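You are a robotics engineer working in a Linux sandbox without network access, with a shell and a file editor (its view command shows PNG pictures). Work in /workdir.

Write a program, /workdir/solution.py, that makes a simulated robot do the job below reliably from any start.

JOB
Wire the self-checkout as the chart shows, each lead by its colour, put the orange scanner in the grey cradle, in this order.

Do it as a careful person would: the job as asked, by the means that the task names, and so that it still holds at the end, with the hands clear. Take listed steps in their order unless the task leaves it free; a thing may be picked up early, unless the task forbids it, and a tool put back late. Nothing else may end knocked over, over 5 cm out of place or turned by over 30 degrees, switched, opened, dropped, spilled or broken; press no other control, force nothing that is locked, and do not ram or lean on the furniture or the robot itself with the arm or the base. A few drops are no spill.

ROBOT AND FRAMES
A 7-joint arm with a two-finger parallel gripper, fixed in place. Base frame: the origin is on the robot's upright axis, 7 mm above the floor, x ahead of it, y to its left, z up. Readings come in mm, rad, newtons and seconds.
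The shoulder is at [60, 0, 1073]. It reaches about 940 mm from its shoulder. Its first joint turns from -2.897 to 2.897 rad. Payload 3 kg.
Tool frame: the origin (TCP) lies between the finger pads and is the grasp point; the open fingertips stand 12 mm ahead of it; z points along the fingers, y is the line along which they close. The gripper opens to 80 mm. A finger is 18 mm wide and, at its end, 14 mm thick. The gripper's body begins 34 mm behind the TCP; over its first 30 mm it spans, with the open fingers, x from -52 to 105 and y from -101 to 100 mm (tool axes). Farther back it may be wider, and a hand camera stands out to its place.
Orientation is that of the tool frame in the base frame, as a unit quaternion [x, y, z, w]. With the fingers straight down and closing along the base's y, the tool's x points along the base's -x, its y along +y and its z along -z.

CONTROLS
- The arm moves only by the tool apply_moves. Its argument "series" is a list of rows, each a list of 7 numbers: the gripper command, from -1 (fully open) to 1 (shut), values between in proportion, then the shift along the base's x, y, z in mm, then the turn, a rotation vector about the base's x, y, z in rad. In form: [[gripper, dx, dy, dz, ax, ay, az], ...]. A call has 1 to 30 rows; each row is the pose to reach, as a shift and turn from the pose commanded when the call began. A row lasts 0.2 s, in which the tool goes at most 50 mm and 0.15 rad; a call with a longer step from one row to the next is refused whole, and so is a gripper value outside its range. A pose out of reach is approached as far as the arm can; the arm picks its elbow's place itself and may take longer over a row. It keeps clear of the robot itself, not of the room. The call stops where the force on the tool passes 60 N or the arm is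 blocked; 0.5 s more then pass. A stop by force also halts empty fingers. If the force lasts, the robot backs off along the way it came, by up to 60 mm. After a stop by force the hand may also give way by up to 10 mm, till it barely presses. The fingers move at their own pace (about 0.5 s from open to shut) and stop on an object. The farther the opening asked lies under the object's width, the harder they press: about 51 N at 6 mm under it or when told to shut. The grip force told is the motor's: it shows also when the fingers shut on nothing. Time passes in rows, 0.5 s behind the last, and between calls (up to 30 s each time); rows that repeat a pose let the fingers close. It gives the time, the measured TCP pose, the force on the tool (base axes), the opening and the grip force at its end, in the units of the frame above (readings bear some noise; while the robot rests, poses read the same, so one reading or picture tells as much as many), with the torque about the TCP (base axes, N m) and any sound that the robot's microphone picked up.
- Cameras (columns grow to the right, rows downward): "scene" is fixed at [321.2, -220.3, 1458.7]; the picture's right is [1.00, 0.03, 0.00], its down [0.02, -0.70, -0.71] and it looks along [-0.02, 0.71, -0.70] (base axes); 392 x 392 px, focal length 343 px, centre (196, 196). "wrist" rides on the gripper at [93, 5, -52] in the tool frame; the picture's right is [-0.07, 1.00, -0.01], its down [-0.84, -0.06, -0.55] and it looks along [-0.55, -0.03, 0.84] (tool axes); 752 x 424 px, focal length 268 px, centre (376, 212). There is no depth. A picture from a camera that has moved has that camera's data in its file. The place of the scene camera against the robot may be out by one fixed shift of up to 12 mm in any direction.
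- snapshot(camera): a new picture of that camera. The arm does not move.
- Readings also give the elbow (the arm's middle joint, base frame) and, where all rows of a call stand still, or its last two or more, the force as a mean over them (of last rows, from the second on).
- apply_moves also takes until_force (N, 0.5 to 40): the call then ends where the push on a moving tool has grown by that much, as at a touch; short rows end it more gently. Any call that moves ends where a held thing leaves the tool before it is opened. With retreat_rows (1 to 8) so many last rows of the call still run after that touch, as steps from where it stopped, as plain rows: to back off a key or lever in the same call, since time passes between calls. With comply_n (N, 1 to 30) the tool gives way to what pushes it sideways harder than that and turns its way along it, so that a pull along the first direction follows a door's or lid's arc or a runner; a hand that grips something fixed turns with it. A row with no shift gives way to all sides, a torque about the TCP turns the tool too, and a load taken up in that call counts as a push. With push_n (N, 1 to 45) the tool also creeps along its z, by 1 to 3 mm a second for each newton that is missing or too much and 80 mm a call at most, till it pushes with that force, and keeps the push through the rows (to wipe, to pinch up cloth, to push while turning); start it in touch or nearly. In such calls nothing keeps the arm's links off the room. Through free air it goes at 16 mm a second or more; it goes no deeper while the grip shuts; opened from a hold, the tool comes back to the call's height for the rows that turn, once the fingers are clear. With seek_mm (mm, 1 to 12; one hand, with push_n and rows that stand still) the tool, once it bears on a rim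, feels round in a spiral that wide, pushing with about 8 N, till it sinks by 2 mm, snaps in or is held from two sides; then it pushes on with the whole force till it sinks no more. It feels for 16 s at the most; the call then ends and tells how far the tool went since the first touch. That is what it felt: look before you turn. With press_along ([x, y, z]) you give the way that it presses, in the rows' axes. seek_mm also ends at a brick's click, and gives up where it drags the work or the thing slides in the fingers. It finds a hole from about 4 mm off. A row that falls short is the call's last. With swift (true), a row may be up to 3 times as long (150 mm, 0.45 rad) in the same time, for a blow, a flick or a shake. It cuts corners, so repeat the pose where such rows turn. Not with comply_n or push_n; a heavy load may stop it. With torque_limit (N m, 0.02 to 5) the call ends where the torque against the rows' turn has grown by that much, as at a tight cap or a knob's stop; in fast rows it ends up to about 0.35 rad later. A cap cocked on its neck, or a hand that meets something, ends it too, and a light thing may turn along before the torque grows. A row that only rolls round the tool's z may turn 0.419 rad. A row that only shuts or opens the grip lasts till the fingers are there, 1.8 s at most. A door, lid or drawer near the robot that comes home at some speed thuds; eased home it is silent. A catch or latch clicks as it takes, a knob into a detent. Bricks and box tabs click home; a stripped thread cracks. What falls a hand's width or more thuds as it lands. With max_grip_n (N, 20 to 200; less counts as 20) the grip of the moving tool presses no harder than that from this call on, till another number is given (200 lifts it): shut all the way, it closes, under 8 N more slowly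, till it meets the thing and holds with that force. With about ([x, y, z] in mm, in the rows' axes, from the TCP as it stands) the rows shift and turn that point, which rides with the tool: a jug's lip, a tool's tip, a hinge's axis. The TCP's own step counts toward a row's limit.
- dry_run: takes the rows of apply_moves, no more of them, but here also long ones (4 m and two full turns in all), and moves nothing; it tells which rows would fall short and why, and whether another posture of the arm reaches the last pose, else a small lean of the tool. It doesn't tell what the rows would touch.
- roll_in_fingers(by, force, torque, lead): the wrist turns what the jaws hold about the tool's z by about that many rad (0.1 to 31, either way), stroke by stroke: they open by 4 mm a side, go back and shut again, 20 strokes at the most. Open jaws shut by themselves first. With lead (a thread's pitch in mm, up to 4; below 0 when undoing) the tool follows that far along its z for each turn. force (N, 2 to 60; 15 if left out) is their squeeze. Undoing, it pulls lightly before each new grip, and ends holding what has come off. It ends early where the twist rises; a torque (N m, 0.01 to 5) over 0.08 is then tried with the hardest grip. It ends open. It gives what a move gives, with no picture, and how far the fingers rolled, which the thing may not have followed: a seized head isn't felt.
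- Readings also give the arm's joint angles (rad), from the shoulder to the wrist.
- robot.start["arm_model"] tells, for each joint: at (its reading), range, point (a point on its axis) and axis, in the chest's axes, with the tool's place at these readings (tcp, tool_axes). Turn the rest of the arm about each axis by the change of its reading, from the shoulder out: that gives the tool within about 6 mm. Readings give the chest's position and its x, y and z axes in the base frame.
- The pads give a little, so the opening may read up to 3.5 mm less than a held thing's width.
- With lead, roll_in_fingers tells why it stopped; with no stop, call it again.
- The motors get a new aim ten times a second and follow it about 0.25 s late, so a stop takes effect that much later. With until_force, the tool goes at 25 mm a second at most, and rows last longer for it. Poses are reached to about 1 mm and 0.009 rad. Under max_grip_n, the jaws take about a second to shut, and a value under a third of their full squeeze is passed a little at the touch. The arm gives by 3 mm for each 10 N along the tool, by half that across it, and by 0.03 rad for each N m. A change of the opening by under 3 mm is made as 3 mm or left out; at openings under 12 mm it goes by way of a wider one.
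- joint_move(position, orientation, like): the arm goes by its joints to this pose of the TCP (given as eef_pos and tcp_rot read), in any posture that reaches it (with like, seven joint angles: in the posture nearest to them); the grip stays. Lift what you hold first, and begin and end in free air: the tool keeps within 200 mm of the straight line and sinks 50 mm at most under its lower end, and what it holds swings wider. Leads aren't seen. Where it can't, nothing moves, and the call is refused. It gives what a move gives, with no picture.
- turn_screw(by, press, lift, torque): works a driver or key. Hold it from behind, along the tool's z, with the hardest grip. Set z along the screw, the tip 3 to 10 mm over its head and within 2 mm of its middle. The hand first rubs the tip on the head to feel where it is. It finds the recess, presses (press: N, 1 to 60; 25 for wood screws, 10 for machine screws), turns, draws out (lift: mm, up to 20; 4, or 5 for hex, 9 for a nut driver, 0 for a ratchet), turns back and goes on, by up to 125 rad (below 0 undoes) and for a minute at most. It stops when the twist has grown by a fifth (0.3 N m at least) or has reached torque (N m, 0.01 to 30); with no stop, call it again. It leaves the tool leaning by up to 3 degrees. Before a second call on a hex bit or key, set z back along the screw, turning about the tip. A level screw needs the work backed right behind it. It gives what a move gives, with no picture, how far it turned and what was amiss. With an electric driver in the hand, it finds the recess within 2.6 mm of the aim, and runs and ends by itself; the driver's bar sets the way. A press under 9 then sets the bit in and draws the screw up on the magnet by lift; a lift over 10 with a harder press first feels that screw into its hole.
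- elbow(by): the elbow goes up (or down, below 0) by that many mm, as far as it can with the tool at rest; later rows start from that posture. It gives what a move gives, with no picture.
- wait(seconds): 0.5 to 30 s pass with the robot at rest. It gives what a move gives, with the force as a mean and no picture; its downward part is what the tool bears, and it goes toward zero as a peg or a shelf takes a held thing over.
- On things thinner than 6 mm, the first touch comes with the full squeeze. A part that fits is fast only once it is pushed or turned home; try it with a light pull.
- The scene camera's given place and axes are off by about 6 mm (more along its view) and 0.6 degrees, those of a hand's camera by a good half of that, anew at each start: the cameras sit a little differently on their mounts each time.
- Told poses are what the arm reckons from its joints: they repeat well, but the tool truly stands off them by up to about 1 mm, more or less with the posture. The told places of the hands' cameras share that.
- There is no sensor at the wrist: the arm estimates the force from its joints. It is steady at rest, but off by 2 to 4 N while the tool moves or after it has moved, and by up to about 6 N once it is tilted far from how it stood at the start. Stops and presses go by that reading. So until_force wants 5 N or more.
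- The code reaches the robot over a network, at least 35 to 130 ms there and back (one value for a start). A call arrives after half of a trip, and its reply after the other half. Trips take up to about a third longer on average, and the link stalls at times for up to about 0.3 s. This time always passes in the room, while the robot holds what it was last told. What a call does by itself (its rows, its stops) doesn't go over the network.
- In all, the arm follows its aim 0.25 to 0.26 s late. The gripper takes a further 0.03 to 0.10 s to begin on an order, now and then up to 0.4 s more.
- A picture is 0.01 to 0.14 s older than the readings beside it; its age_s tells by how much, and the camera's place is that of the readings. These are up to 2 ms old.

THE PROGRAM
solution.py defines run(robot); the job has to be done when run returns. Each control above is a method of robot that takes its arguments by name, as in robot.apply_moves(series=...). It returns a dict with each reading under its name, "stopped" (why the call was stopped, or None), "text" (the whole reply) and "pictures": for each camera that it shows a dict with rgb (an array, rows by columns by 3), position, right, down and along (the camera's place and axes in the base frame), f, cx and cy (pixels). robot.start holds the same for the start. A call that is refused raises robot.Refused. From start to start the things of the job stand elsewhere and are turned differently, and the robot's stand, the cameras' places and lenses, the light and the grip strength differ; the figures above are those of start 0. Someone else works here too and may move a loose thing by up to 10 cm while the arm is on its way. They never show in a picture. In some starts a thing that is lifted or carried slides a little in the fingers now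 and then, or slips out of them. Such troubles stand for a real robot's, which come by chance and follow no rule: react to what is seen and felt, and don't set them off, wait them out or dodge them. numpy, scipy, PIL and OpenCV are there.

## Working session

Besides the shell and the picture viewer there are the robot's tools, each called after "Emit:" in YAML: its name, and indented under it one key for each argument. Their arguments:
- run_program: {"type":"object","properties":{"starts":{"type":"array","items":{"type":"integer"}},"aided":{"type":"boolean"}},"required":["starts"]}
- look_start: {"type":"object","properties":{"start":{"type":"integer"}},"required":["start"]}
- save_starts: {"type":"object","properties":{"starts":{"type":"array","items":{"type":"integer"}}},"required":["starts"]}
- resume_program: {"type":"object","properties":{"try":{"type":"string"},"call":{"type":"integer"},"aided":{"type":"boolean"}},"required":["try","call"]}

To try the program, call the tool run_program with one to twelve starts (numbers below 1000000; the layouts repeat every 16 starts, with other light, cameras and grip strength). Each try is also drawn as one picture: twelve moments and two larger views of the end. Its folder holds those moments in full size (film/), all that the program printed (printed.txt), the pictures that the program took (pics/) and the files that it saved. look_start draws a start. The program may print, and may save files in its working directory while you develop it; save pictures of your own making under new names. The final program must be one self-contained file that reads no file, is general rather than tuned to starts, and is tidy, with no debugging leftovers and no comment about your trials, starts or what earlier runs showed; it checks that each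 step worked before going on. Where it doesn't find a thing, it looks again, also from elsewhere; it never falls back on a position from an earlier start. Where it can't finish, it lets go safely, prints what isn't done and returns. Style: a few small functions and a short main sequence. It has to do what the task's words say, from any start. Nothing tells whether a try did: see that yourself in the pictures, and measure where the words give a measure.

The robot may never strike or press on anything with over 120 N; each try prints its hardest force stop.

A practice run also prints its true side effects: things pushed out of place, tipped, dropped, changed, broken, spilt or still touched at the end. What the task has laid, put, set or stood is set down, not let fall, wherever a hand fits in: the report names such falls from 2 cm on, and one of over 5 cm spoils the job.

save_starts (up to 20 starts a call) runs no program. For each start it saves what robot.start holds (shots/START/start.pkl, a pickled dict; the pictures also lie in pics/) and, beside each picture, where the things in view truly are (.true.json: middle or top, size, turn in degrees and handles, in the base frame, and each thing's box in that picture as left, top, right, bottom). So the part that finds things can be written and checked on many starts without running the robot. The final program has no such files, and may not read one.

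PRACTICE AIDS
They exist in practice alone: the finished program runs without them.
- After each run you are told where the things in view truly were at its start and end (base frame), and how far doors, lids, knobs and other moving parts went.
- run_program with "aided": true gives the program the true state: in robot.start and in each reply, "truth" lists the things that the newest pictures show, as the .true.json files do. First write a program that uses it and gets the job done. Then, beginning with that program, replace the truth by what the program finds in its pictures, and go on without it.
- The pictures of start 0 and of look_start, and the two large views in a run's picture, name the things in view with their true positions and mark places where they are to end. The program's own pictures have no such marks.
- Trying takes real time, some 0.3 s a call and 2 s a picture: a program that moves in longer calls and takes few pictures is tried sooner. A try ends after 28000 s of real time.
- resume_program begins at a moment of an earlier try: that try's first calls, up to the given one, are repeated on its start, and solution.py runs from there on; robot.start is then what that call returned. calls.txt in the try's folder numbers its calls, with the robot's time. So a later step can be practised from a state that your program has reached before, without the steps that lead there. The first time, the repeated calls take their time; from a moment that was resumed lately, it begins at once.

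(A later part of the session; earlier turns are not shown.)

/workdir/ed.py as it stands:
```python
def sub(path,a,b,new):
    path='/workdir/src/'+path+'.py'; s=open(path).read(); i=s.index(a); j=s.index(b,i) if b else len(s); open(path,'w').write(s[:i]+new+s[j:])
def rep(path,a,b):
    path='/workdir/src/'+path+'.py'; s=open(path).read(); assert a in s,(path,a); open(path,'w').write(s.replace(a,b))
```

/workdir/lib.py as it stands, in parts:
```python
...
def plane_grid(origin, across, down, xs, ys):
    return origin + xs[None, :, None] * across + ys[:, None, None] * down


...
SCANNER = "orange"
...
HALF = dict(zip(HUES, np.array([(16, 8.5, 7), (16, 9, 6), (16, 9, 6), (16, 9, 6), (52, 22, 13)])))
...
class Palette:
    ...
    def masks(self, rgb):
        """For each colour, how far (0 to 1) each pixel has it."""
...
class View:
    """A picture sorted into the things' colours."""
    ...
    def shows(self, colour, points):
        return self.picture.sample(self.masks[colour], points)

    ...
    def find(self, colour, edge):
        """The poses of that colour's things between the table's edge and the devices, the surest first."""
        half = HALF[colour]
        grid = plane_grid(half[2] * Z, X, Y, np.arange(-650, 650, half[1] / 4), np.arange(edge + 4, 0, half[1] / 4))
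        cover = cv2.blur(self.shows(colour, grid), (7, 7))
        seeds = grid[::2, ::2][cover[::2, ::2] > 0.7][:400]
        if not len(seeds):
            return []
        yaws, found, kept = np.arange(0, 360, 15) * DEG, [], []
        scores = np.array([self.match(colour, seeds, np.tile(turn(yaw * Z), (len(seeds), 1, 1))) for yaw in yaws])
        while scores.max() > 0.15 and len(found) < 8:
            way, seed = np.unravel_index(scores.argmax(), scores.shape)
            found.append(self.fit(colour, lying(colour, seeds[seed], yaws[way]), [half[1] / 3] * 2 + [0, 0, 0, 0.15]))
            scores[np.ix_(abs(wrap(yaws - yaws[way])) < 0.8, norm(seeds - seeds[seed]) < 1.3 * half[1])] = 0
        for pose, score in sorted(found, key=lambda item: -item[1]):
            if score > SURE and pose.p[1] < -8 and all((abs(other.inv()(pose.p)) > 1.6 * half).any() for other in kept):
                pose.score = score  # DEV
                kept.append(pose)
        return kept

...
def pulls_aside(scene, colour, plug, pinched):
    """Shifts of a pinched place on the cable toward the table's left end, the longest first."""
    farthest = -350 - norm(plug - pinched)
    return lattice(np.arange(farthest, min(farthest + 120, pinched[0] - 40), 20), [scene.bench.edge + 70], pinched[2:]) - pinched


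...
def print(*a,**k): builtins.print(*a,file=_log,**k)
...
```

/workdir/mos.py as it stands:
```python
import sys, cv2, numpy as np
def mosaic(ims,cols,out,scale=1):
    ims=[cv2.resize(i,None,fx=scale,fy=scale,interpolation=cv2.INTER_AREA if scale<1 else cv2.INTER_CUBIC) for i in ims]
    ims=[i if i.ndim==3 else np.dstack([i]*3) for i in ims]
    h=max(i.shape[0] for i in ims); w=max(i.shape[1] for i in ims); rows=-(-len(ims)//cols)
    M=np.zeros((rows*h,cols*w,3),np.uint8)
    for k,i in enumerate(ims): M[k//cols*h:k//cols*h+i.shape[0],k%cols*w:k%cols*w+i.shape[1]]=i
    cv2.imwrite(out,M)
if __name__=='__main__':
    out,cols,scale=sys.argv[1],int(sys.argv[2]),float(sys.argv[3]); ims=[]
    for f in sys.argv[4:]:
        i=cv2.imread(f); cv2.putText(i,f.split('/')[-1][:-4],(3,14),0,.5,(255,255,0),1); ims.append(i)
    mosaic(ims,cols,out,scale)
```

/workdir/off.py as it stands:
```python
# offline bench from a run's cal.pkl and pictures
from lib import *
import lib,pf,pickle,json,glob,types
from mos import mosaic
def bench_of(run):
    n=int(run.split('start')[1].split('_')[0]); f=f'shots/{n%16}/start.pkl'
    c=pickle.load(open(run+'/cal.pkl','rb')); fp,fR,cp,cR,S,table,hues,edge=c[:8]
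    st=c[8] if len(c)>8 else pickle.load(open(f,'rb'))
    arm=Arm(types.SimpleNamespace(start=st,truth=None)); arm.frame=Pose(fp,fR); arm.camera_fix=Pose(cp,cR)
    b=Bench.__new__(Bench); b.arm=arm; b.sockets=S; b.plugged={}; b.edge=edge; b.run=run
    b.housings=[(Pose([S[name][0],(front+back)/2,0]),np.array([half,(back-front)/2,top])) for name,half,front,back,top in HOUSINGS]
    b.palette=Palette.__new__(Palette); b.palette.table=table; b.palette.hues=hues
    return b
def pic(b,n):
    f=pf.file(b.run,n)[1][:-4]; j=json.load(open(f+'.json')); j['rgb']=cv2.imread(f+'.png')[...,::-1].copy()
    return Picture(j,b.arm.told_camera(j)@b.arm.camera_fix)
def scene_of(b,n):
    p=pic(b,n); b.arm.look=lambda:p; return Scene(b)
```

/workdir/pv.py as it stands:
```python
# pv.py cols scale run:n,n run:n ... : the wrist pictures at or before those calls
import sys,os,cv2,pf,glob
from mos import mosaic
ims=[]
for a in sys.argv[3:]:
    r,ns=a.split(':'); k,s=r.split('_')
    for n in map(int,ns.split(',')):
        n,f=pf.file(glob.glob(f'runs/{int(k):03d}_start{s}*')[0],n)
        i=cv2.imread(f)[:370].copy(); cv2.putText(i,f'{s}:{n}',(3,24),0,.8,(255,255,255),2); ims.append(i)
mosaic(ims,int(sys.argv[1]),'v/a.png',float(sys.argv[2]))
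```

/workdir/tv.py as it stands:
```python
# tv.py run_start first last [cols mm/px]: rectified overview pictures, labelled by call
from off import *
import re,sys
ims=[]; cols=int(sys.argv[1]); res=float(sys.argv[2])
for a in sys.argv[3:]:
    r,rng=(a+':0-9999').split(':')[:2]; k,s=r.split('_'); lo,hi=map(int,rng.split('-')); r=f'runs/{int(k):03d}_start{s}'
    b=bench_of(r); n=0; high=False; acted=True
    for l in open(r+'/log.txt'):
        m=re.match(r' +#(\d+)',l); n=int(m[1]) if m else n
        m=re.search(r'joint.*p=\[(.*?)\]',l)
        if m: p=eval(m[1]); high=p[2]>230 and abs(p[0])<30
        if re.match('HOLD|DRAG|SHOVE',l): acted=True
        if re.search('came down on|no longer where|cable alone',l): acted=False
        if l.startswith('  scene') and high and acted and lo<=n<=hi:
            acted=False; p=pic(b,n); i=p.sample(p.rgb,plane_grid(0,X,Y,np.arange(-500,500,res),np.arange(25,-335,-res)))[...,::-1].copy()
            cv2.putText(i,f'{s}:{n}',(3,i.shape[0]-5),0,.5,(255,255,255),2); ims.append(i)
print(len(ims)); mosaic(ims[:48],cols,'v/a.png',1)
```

Emit:
run_program:
  starts: [81,105,80,88,77,74]
  aided: true

```text
start 81: the program ran to its end; ended at 636 s after 388 calls; force stops 0; side effects: none; picture: runs/030_start81/film.png
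truly, at the start (base frame, mm): red lead middle [572.0, 84.0, 743.0]; red plug middle [457.0, 189.0, 745.0], turned 30.0 degrees; red plug middle [505.0, 216.0, 745.0], turned 31.0 degrees; yellow lead middle [229.0, 487.0, 744.0]; yellow plug middle [370.0, 411.0, 745.0], turned -90.0 degrees; yellow plug middle [378.0, 492.0, 745.0], turned -102.0 degrees; green lead middle [165.0, 466.0, 745.0]; green plug middle [209.0, 305.0, 745.0], turned -164.0 degrees; green plug middle [213.0, 360.0, 747.0], turned 167.0 degrees; blue lead middle [502.0, 152.0, 742.0]; blue plug middle [358.0, 210.0, 746.0], turned 58.0 degrees; blue plug middle [387.0, 256.0, 746.0], turned 58.0 degrees; orange scanner middle [542.0, 300.0, 752.0], turned 29.0 degrees; grey cradle top [415.0, 578.0, 785.0], turned -44.0 degrees
truly, at the end (base frame, mm): red lead middle [259.0, 427.0, 752.0]; red plug middle [254.0, 620.0, 769.0], turned -43.0 degrees; red plug middle [445.0, 437.0, 769.0], turned -46.0 degrees; yellow lead middle [321.0, 370.0, 752.0]; yellow plug middle [472.0, 409.0, 768.0], turned 134.0 degrees; yellow plug middle [359.0, 520.0, 769.0], turned 137.0 degrees; green lead middle [527.0, 221.0, 758.0]; green plug middle [647.0, 242.0, 770.0], turned -44.0 degrees; green plug middle [531.0, 353.0, 769.0], turned -45.0 degrees; blue lead middle [593.0, 157.0, 751.0]; blue plug middle [562.0, 327.0, 769.0], turned -43.0 degrees; blue plug middle [753.0, 143.0, 769.0], turned -44.0 degrees; orange scanner middle [416.0, 578.0, 798.0], turned 136.0 degrees; grey cradle top [415.0, 578.0, 785.0], turned -44.0 degrees
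RESULT 8 True

start 105: the program ran to its end; ended at 629 s after 373 calls; force stops 0; side effects: none; picture: runs/030_start105/film.png
truly, at the start (base frame, mm): red lead middle [376.0, 206.0, 745.0]; red plug middle [246.0, 282.0, 748.0], turned 37.0 degrees; red plug middle [290.0, 336.0, 748.0], turned 47.0 degrees; yellow lead middle [111.0, 583.0, 746.0]; yellow plug middle [203.0, 423.0, 748.0], turned -142.0 degrees; yellow plug middle [233.0, 563.0, 748.0], turned -169.0 degrees; green lead middle [145.0, 508.0, 745.0]; green plug middle [271.0, 450.0, 748.0], turned -144.0 degrees; green plug middle [279.0, 482.0, 748.0], turned -131.0 degrees; blue lead middle [392.0, 270.0, 745.0]; blue plug middle [251.0, 336.0, 749.0], turned 55.0 degrees; blue plug middle [283.0, 381.0, 749.0], turned 55.0 degrees; orange scanner middle [325.0, 522.0, 755.0], turned -130.0 degrees; grey cradle top [305.0, 691.0, 788.0], turned -43.0 degrees; wiring chart middle [578.0, 756.0, 877.0], turned -39.0 degrees
truly, at the end (base frame, mm): red lead middle [147.0, 541.0, 755.0]; red plug middle [144.0, 731.0, 772.0], turned -42.0 degrees; red plug middle [336.0, 548.0, 773.0], turned -44.0 degrees; yellow lead middle [218.0, 462.0, 752.0]; yellow plug middle [366.0, 521.0, 771.0], turned -43.0 degrees; yellow plug middle [249.0, 631.0, 772.0], turned -43.0 degrees; green lead middle [415.0, 306.0, 760.0]; green plug middle [540.0, 356.0, 772.0], turned -43.0 degrees; green plug middle [424.0, 466.0, 772.0], turned -44.0 degrees; blue lead middle [484.0, 271.0, 755.0]; blue plug middle [455.0, 440.0, 772.0], turned -42.0 degrees; blue plug middle [647.0, 258.0, 772.0], turned -44.0 degrees; orange scanner middle [307.0, 690.0, 801.0], turned -44.0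 degrees; grey cradle top [305.0, 691.0, 788.0], turned -43.0 degrees
RESULT 8 True

start 80: the program ran to its end; ended at 635 s after 384 calls; force stops 0; side effects: none; picture: runs/030_start80/film.png
truly, at the start (base frame, mm): red lead middle [428.0, 95.0, 733.0]; red plug middle [333.0, 228.0, 739.0], turned 32.0 degrees; red plug middle [414.0, 240.0, 739.0], turned 16.0 degrees; yellow lead middle [88.0, 652.0, 736.0]; yellow plug middle [207.0, 593.0, 739.0], turned -135.0 degrees; yellow plug middle [243.0, 604.0, 739.0], turned -112.0 degrees; green lead middle [200.0, 607.0, 737.0]; green plug middle [288.0, 484.0, 739.0], turned -132.0 degrees; green plug middle [325.0, 525.0, 739.0], turned -132.0 degrees; blue lead middle [590.0, 294.0, 736.0]; blue plug middle [448.0, 342.0, 740.0], turned 75.0 degrees; blue plug middle [469.0, 389.0, 740.0], turned 81.0 degrees; orange scanner middle [365.0, 386.0, 746.0], turned -47.0 degrees; grey cradle top [360.0, 698.0, 779.0], turned -47.0 degrees
truly, at the end (base frame, mm): red lead middle [194.0, 559.0, 746.0]; red plug middle [202.0, 748.0, 763.0], turned -46.0 degrees; red plug middle [383.0, 555.0, 763.0], turned -47.0 degrees; yellow lead middle [250.0, 483.0, 743.0]; yellow plug middle [409.0, 526.0, 763.0], turned -50.0 degrees; yellow plug middle [301.0, 642.0, 763.0], turned -47.0 degrees; green lead middle [445.0, 340.0, 751.0]; green plug middle [575.0, 350.0, 764.0], turned -47.0 degrees; green plug middle [465.0, 467.0, 763.0], turned -46.0 degrees; blue lead middle [479.0, 257.0, 744.0]; blue plug middle [494.0, 439.0, 764.0], turned -47.0 degrees; blue plug middle [675.0, 246.0, 763.0], turned -47.0 degrees; orange scanner middle [360.0, 699.0, 792.0], turned 133.0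 degrees; grey cradle top [360.0, 698.0, 779.0], turned -47.0 degrees
RESULT 8 True

start 88: the program ran to its end; ended at 597 s after 381 calls; force stops 0; side effects: none; picture: runs/030_start88/film.png
truly, at the start (base frame, mm): red lead middle [571.0, 251.0, 744.0]; red plug middle [434.0, 309.0, 747.0], turned 73.0 degrees; red plug middle [457.0, 352.0, 747.0], turned 63.0 degrees; yellow lead middle [150.0, 714.0, 744.0]; yellow plug middle [308.0, 642.0, 747.0], turned -78.0 degrees; yellow plug middle [270.0, 729.0, 747.0], turned -140.0 degrees; green lead middle [98.0, 707.0, 745.0]; green plug middle [155.0, 584.0, 747.0], turned -112.0 degrees; green plug middle [209.0, 592.0, 748.0], turned -166.0 degrees; blue lead middle [623.0, 367.0, 744.0]; blue plug middle [460.0, 402.0, 748.0], turned 88.0 degrees; blue plug middle [539.0, 480.0, 748.0], turned 86.0 degrees; orange scanner middle [419.0, 519.0, 754.0], turned 125.0 degrees; grey cradle top [404.0, 787.0, 787.0], turned -46.0 degrees
truly, at the end (base frame, mm): red lead middle [272.0, 682.0, 753.0]; red plug middle [245.0, 835.0, 771.0], turned -46.0 degrees; red plug middle [429.0, 644.0, 771.0], turned -46.0 degrees; yellow lead middle [364.0, 544.0, 753.0]; yellow plug middle [457.0, 615.0, 771.0], turned -46.0 degrees; yellow plug middle [346.0, 728.0, 771.0], turned -41.0 degrees; green lead middle [458.0, 405.0, 752.0]; green plug middle [623.0, 442.0, 771.0], turned -46.0 degrees; green plug middle [512.0, 558.0, 772.0], turned -46.0 degrees; blue lead middle [526.0, 351.0, 752.0]; blue plug middle [542.0, 530.0, 771.0], turned -46.0 degrees; blue plug middle [725.0, 338.0, 771.0], turned -46.0 degrees; orange scanner middle [405.0, 786.0, 800.0], turned 134.0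 degrees
RESULT 8 True

start 77: the program ran to its end; ended at 646 s after 397 calls; force stops 0; side effects: none; picture: runs/030_start77/film.png
truly, at the start (base frame, mm): red lead middle [495.0, 312.0, 741.0]; red plug middle [345.0, 346.0, 744.0], turned 67.0 degrees; red plug middle [367.0, 396.0, 744.0], turned 67.0 degrees; yellow lead middle [158.0, 689.0, 740.0]; yellow plug middle [285.0, 596.0, 744.0], turned -132.0 degrees; yellow plug middle [290.0, 634.0, 744.0], turned -130.0 degrees; green lead middle [151.0, 584.0, 740.0]; green plug middle [261.0, 451.0, 744.0], turned -111.0 degrees; green plug middle [244.0, 535.0, 744.0], turned -140.0 degrees; blue lead middle [570.0, 318.0, 743.0]; blue plug middle [473.0, 394.0, 745.0], turned 24.0 degrees; blue plug middle [494.0, 472.0, 745.0], turned 8.0 degrees; orange scanner middle [426.0, 493.0, 751.0], turned 112.0 degrees; grey cradle top [428.0, 752.0, 784.0], turned -49.0 degrees
truly, at the end (base frame, mm): red lead middle [337.0, 599.0, 757.0]; red plug middle [272.0, 807.0, 768.0], turned -46.0 degrees; red plug middle [445.0, 607.0, 768.0], turned -48.0 degrees; yellow lead middle [313.0, 553.0, 748.0]; yellow plug middle [366.0, 698.0, 767.0], turned -47.0 degrees; yellow plug middle [469.0, 578.0, 767.0], turned -53.0 degrees; green lead middle [486.0, 417.0, 750.0]; green plug middle [628.0, 396.0, 768.0], turned -49.0 degrees; green plug middle [523.0, 517.0, 768.0], turned -50.0 degrees; blue lead middle [537.0, 394.0, 760.0]; blue plug middle [724.0, 288.0, 768.0], turned -50.0 degrees; blue plug middle [551.0, 488.0, 768.0], turned -50.0 degrees; orange scanner middle [429.0, 750.0, 797.0], turned 131.0 degrees; grey cradle top [428.0, 752.0, 784.0], turned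 -49.0 degrees; wiring chart middle [644.0, 778.0, 867.0], turned -52.0 degrees
RESULT 8 True

start 74: the program ran to its end; ended at 710 s after 426 calls; force stops 0; side effects: none; picture: runs/030_start74/film.png
truly, at the start (base frame, mm): red lead middle [477.0, 299.0, 745.0]; red plug middle [342.0, 372.0, 748.0], turned 62.0 degrees; red plug middle [367.0, 388.0, 748.0], turned 77.0 degrees; yellow lead middle [197.0, 738.0, 745.0]; yellow plug middle [260.0, 626.0, 748.0], turned -108.0 degrees; yellow plug middle [315.0, 628.0, 748.0], turned -158.0 degrees; green lead middle [16.0, 612.0, 744.0]; green plug middle [169.0, 526.0, 748.0], turned -121.0 degrees; green plug middle [138.0, 597.0, 748.0], turned -116.0 degrees; blue lead middle [598.0, 337.0, 745.0]; blue plug middle [522.0, 434.0, 749.0], turned 35.0 degrees; blue plug middle [524.0, 493.0, 749.0], turned 51.0 degrees; orange scanner middle [370.0, 525.0, 755.0], turned 148.0 degrees; grey cradle top [350.0, 782.0, 788.0], turned -44.0 degrees
truly, at the end (base frame, mm): red lead middle [193.0, 631.0, 755.0]; red plug middle [189.0, 822.0, 773.0], turned -42.0 degrees; red plug middle [379.0, 639.0, 772.0], turned -44.0 degrees; yellow lead middle [244.0, 569.0, 753.0]; yellow plug middle [409.0, 613.0, 772.0], turned -44.0 degrees; yellow plug middle [293.0, 723.0, 772.0], turned -43.0 degrees; green lead middle [429.0, 412.0, 761.0]; green plug middle [582.0, 447.0, 771.0], turned -45.0 degrees; green plug middle [467.0, 557.0, 773.0], turned -44.0 degrees; blue lead middle [490.0, 348.0, 754.0]; blue plug middle [497.0, 531.0, 773.0], turned -43.0 degrees; blue plug middle [689.0, 348.0, 773.0], turned -44.0 degrees; orange scanner middle [350.0, 781.0, 801.0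], turned -44.0 degrees; grey cradle top [350.0, 782.0, 788.0], turned -44.0 degrees
RESULT 8 True
```

```bash
cd /workdir && cat > st <<'E'
#!/bin/bash
for r in "$@"; do echo -n "${r#*start}: "; grep -E "^(WIDTH|DRAG|SHOVE|FETCH|PUSH|RESULT|HOLD|ROCK|HOOKED|CAUGHT|Trying)|thud|pop|passed its limit" $r/log.txt | awk '{ if($1=="WIDTH") printf "W%d ", $2/10+0.5; else if($1=="PUSH") printf "%s ", ($NF=="1"?"+":"-"); else if($1=="ROCK") printf "R%s ", ($NF=="1"?"+":"-"); else if($1=="RESULT") printf "=%s %s", $2,$3; else if($1=="HOLD") printf "%s", substr($2,1,1); else if($1=="DRAG") printf "D%s ", substr($2,1,1); else if($1=="Trying") printf "!(%s %s) ", $(NF-1), $NF; else if($1 ~ /^#/) printf "<%s%s%s%s> ", $1, ($0~/thud/?" thud":""), ($0~/pop/?" pop":""), ($0~/passed/?" STOP":""); else printf "%s ", substr($1,1,1)}'; echo; done
E
chmod +x st; ./st runs/030*; python3 tv.py 4 2.6 30_81 30_105 30_80
```

```text
105: S S oDg y+ y+ r+ r+ b+ b- R+ g+ g+ o=8 True
74: oDg Dg Dy y+ y+ Dr r+ r+ Db Db b+ b+ g+ g- R+ o=8 True
77: oDg !(cable alone) Dg Dy y+ y+ r+ r+ b+ b+ Dg Dg g- R+ g+ o=8 True
80: o!(was seen) oDg Dy y+ y+ r+ r+ Db b+ b+ g+ g+ !(not found) o=8 True
81: S oDg Dy !(cable alone) Dy !(cable alone) Dy y+ y+ r+ r+ b+ b+ g+ g+ o=8 True
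88: oDg Dy y+ y+ r+ r+ Db b+ Db b+ g+ g+ o!(measured one) o=8 True
39
```

View /workdir/v/a.png

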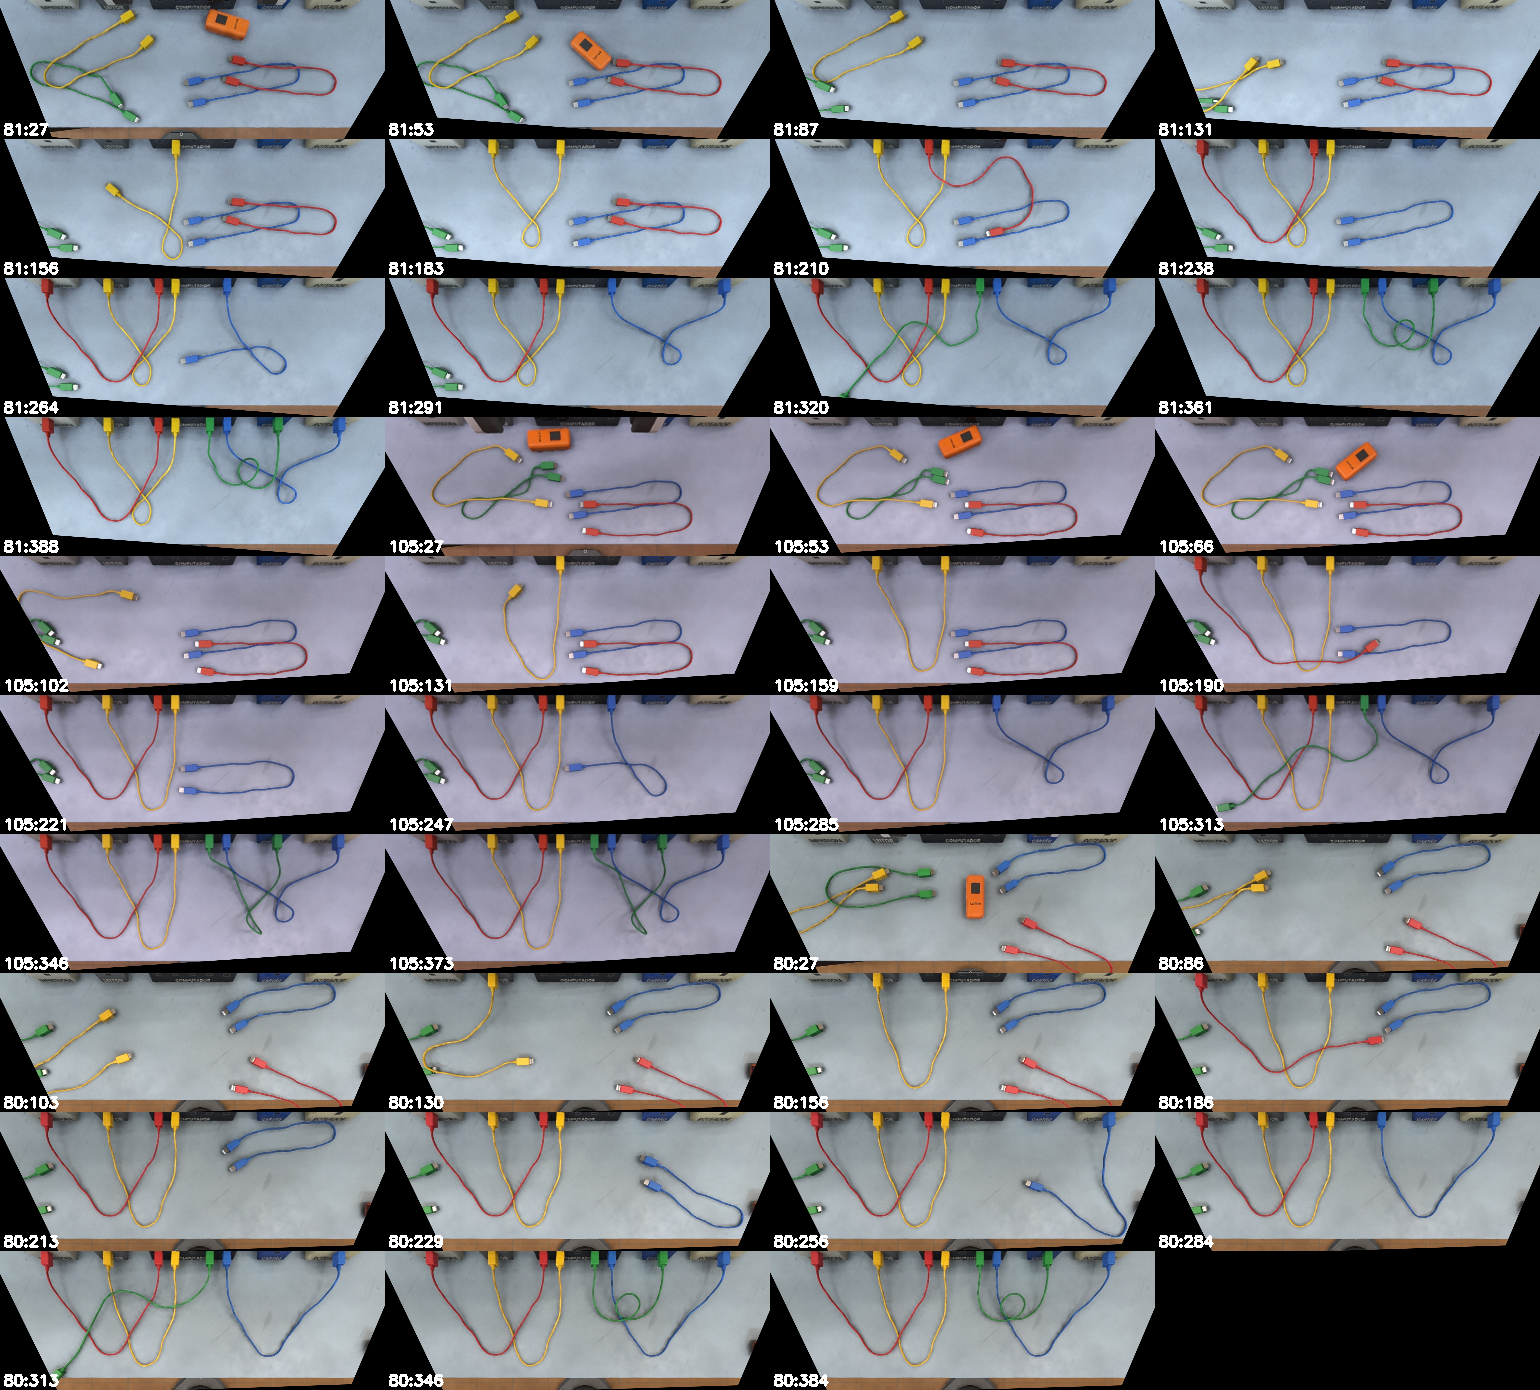

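```bash
cd /workdir && ./sm runs/030_start80 runs/030_start88 | cut -c1-1500; grep -B8 -A4 "REFUSED" runs/030_start88/log.txt | ./lg | cut -c1-330; grep -B14 "not found" runs/030_start80/log.txt | ./lg | cut -c1-150
```

```text
030_start80 H 0 -10 12 60 0 A10 | !#45 orange thing is no longer where it was seen | H 0 -10 12 60 0 A10 | SETDOWN [0 0 0] | DRAG green 0 slack 227 [-351 -124] [-258 -112] tilt 15 | #88 yellow [-219 -87] 27 reader | #90 yellow [-226 -116] 4 port 2 | DRAG yellow 17 slack 378 [-322 -166] [60 -104] tilt 0 | #105 yellow [-219 -88] 34 reader | H 3 -8 1 30 0 A18 | ok | #132 yellow [-138 -204] 3 port 2 | H 0 -3 1 30 0 A10 | ok | #158 red [123 -275] 169 printer | H 3 -8 1 30 0 B18 | ok | #188 red [70 -150] 8 port 1 | H 0 -3 1 30 0 A10 | ok | #215 blue [101 -65] -144 router | DRAG blue 40 slack 224 [364 -22] [60 -222] tilt 15 | #231 blue [183 -106] 157 router | H 3 -8 1 29 0 B10 | ok | #258 blue [186 -169] 161 port 5 | H 0 -3 1 29 0 B10 | ok | #286 green [-380 -125] 27 port 4 | H 0 -3 1 30 0 A10 | ok | #315 green [-346 -296] -135 terminal | H 0 -3 1 30 0 B10 | ok | CRADLE [0. 0.] 0.0 | !#353 scanner is not found | H 0 -10 12 60 0 A10 | SETDOWN [0 0 1] | CRADLE [-2. -0.2] 0.63 | RESULT 8 True 635
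030_start88 H 0 -10 12 60 0 A10 | SETDOWN [0 1 1] | DRAG green 1 slack 218 [-467 -186] [-56 -50] tilt 15 | #76 yellow [-248 -67] 1 reader | DRAG yellow 10 slack 426 [-325 -91] [-21 -77] tilt 28 | #91 yellow [-277 -114] 17 reader | H 3 -8 1 30 0 A18 | ok | #115 yellow [-172 -103] 55 port 2 | H 0 -3 1 30 0 B10 | ok | #141 red [149 -199] -160 port 1 | H 0 -3 1 30 0 B10 | ok | #167 red [143 -296] -81 printer | H 0 -3 1 30 0 A28 | ok | #193 blue [115 -50] -141 router | DRAG blue 36 slack 248 [357 -50] [0 -170] tilt 15 | #209 blue [147 -76] 163 router | #211 blue [130 -163] 175 port 5 | H 0 -3 1 29 0 B10 | ok | #236 blue [144 -60] 138 router | DRAG blue 4 slack 467 [175 -88] [-21 -77] tilt 0 | #251 blue [181 -87] 88 router | H 0 -3 1 29 0 B10 | ok | #277 green [-271 -278] 26 terminal | H 0 -3 1 30 0 A10 | SLID [0 0 -1] -2 | ok | #304 green [-147 -194] 102 port 4 | H 22 -3 5 30 0 A10 | ok | H 0 -10 12 60 0 A18 | !#350 carrying was stopped in row 8: held thing left tool; comma | H 0 -10 12 60 0 A18 | SETDOWN [0 0 0] | CRADLE [2.8 0.3] 0.57 | RESULT 8 True 597
  scene
   #347 joint t=574.1 p=[-248.7 -144.5 260.8] F=[0.5 0.9 -0.2] w=23.1/0.0 0
   OFF [-1.86 -0.26  0.48] [-0.19 -0.25  0.3 ]
   #348 apply t=574.9 p=[-247.3 -143.8 260.3] F=[0.2 0.4 0.6] w=23.1/0.0 1
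  scene
   #350 joint t=578.0 p=[252.9 -143.9 260.2] F=[0.7 1.4 0.0] w=23.1/0.1 0
  scene
   #352 joint t=582.1 p=[-198.0 17.3 167.0] F=[0.4 0.1 -2.8] w=23.1/0.0 0
  ~cradled orange at [-199.9 65.7 58.8] pitch 0.0 score 0.00 true-off [-294.0 -702.0 -46.6] dyaw 91 tilt 0 h 26
CRADLE [0. 0.] 0.0
Trying again: the scanner is not found
```

```bash
cd /workdir && ./seg 30_88 346 362 260; ./seg 30_80 355 366 120; python3 pv.py 3 0.7 30_80:351,361,363 30_88:355,359,361
```

```text
#346 p=[486.2 -230.8 26.5] F=[-0.4 -0.4 0.2] w=43.7/19.7 {'max_grip_n': 20} 1
#347 p=[486.2 -230.8 26.5] F=[-0.7 -0.4 0.2] w=47.8/0.1 {'max_grip_n': 200} 1
#348 p=[486.2 -230.8 26.5] F=[-0.5 -0.5 1.2] w=43.7/32.3 1
#349 p=[486.1 -231.3 61.3] F=[-1.0 -1.1 -2.1] w=43.7/31.8 3
#350 p=[355.9 -204.3 65.4] F=[0.7 -1.3 -0.6] w=0.0/25.0 30 stopped in row 8: the held thing left the tool
Trying again: the carrying was stopped in row 8: the held thing left the tool
#351 p=[355.9 -204.1 65.4] F=[0.5 -1.5 -0.5] w=0.0/24.9 1
#352 p=[356.1 -203.9 129.8] F=[-0.4 -1.1 0.3] w=0.0/25.3 {uf10} 4
#353 joint p=[-5.2 -148.5 256.4] F=[-0.5 -1.8 -0.1] w=0.0/25.0 0
scene
#355 joint p=[-254.7 -148.0 257.1] F=[-1.4 -0.6 1.0] w=0.0/25.4 0
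scene
#357 joint p=[244.4 -148.1 257.3] F=[-1.8 -0.8 1.0] w=0.0/25.2 0
scene o(405,-211,-168/90)
#359 joint p=[399.3 -163.3 137.0] F=[-0.7 -1.4 0.7] w=0.0/25.0 0
scene o(405,-211,12/100)
HOLD orange 0 -10 12.5 60.0 0 [] side 1 tilt 18
#361 p=[400.0 -164.3 137.0] F=[-0.9 -1.4 0.4] w=59.5/0.1 1
#362 joint p=[395.0 -213.4 99.5] F=[-0.3 -0.1 0.5] w=59.5/0.0 0
#355 p=[-197.5 17.4 196.7] F=[-0.6 -0.5 -1.1] w=23.1/0.1 {uf10} 2
#356 joint p=[3.5 -144.7 260.7] F=[-0.4 0.3 -0.2] w=23.1/0.0 0
scene
#358 joint p=[-247.8 -144.7 260.6] F=[0.6 0.1 0.9] w=23.1/0.1 0
scene
#360 joint p=[253.6 -144.6 260.1] F=[-0.3 0.6 1.3] w=23.1/0.0 0
scene o(503,-228,-179/88)
#362 joint p=[505.4 -176.1 140.4] F=[0.8 1.2 -1.3] w=23.1/0.1 0
scene o(502,-228,1/99)
HOLD orange 0 -10 12.5 60.0 0 [] side 1 tilt 10
#364 p=[506.0 -176.8 140.6] F=[1.0 0.3 0.4] w=60.3/0.0 1
#365 joint p=[491.1 -228.2 100.5] F=[1.1 1.9 -0.1] w=60.3/0.1 0
~hover orange at [502.5 -228.6 13.0] pitch 0.0 score 0.98 true-off [-0.4 0.2 -0.8] dyaw -180 tilt 0 h 26
```

View /workdir/v/a.png

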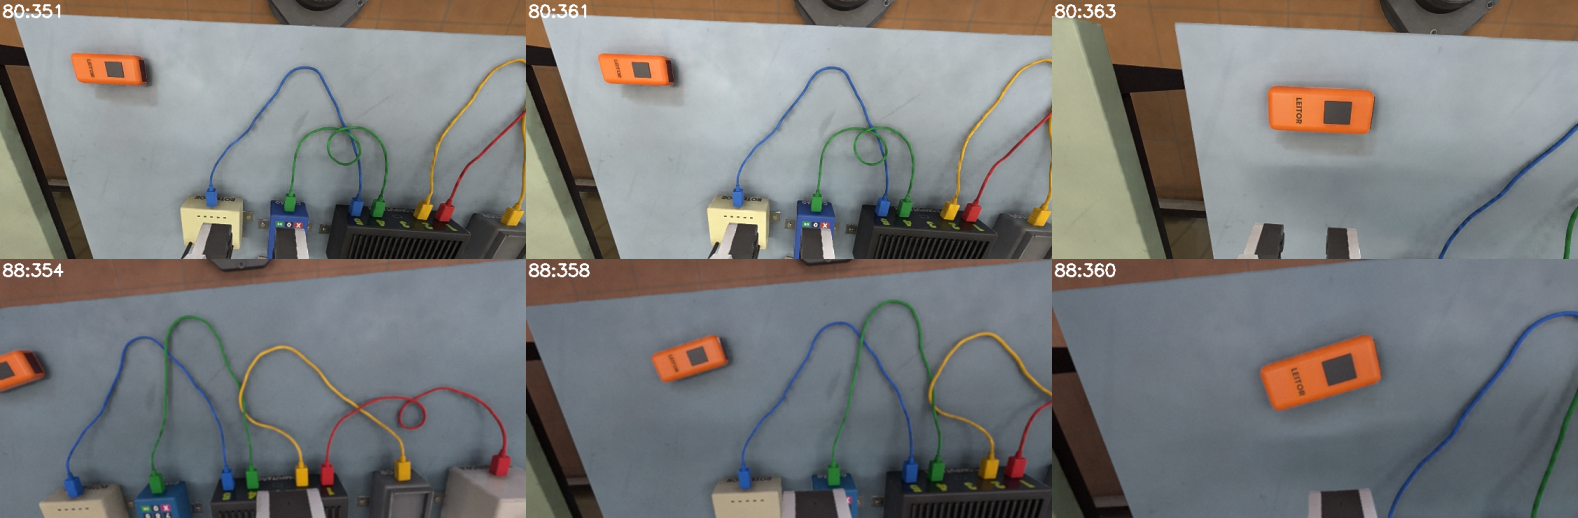

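```bash
cd /workdir && cat > t16.py <<'E'
from off import *
b=bench_of('runs/030_start80')
for n in (351,361):
    v=View(pic(b,n),b.palette); half=HALF[SCANNER]
    grid = plane_grid(half[2] * Z, X, Y, np.arange(-650, 650, half[1] / 4), np.arange(b.edge + 4, 0, half[1] / 4))
    cover = cv2.blur(v.shows(SCANNER, grid), (7, 7)); seeds = grid[::2, ::2][cover[::2, ::2] > 0.7]
    print(len(seeds),cover.max(),cover[::2,::2].max(),seeds[:,:2].round().tolist()[:12])
cv2.imwrite('v/a.png',cv2.resize(np.hstack([v.masks[c][60:140,90:230] for c in (SCANNER,'red','yellow')])*255,None,fx=2,fy=2))
E
python3 t16.py
```

```text
14 1.0 1.0 [[472.0, -236.0], [516.0, -236.0], [527.0, -236.0], [538.0, -236.0], [549.0, -236.0], [461.0, -225.0], [472.0, -225.0], [483.0, -225.0], [516.0, -225.0], [527.0, -225.0], [538.0, -225.0], [549.0, -225.0]]
13 1.0 1.0 [[472.0, -236.0], [527.0, -236.0], [538.0, -236.0], [549.0, -236.0], [461.0, -225.0], [472.0, -225.0], [483.0, -225.0], [516.0, -225.0], [527.0, -225.0], [538.0, -225.0], [549.0, -225.0], [527.0, -214.0]][ WARN:0@0.297] global loadsave.cpp:1063 imwrite_ Unsupported depth image for selected encoder is fallbacked to CV_8U.
```

View /workdir/v/a.png

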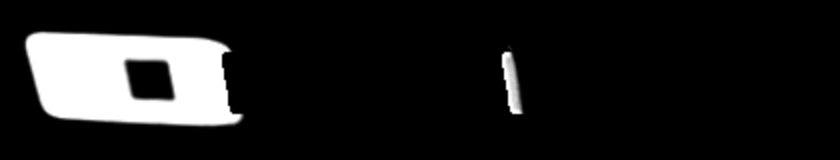

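```bash
cd /workdir && cat > e3.py <<'E'
from ed import *
sub('d_see','        grid = plane_grid(half[2] * Z','        if not len(seeds)','''        grid = plane_grid(half[2] * Z, X, Y, np.arange(-620, 620, 2.25), np.arange(edge + 4, 0, 2.25))
        cover = ndimage.uniform_filter(self.shows(colour, grid), round(0.8 * half[1]))
        seeds = grid[::2, ::2][cover[::2, ::2] > (0.5 if colour == SCANNER else 0.7)]
        seeds = seeds[::len(seeds) // 400 + 1]
''')
rep('f_plan','[scene.bench.edge + 70], pinched','[scene.bench.edge + 100], pinched')
E
python3 e3.py; ./mk; cat > t16.py <<'E'
from off import *
b=bench_of('runs/030_start80')
for n in (351,361,27,286):
    t=time.time(); scene_of(b,n); print(time.time()-t)
E
python3 t16.py
```

```text
  scene b(65,-9,-69/60) b(352,-9,-104/60) y(-234,-9,-70/61) r(-104,-10,-61/59) g(196,-9,-68/57) o(502,-228,-180/91)
0.703249454498291
  scene b(352,-8,-104/61) b(65,-9,-68/60) y(-234,-9,-68/62) y(-63,-11,-59/57) r(-104,-10,-55/55) g(193,-11,-107/52) o(501,-228,-179/88)
0.6992135047912598
  scene b(121,-112,-150/88) b(101,-65,-144/86) y(-211,-82,30/83) y(-228,-117,4/81) r(123,-275,167/93) r(170,-208,153/89) g(-93,-133,4/88) g(-97,-78,6/88) o(30,-144,90/86)
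0.7273046970367432
  scene r(-340,-10,-111/59) r(-42,-9,-118/45) g(-380,-126,29/95)
0.4040670394897461
```

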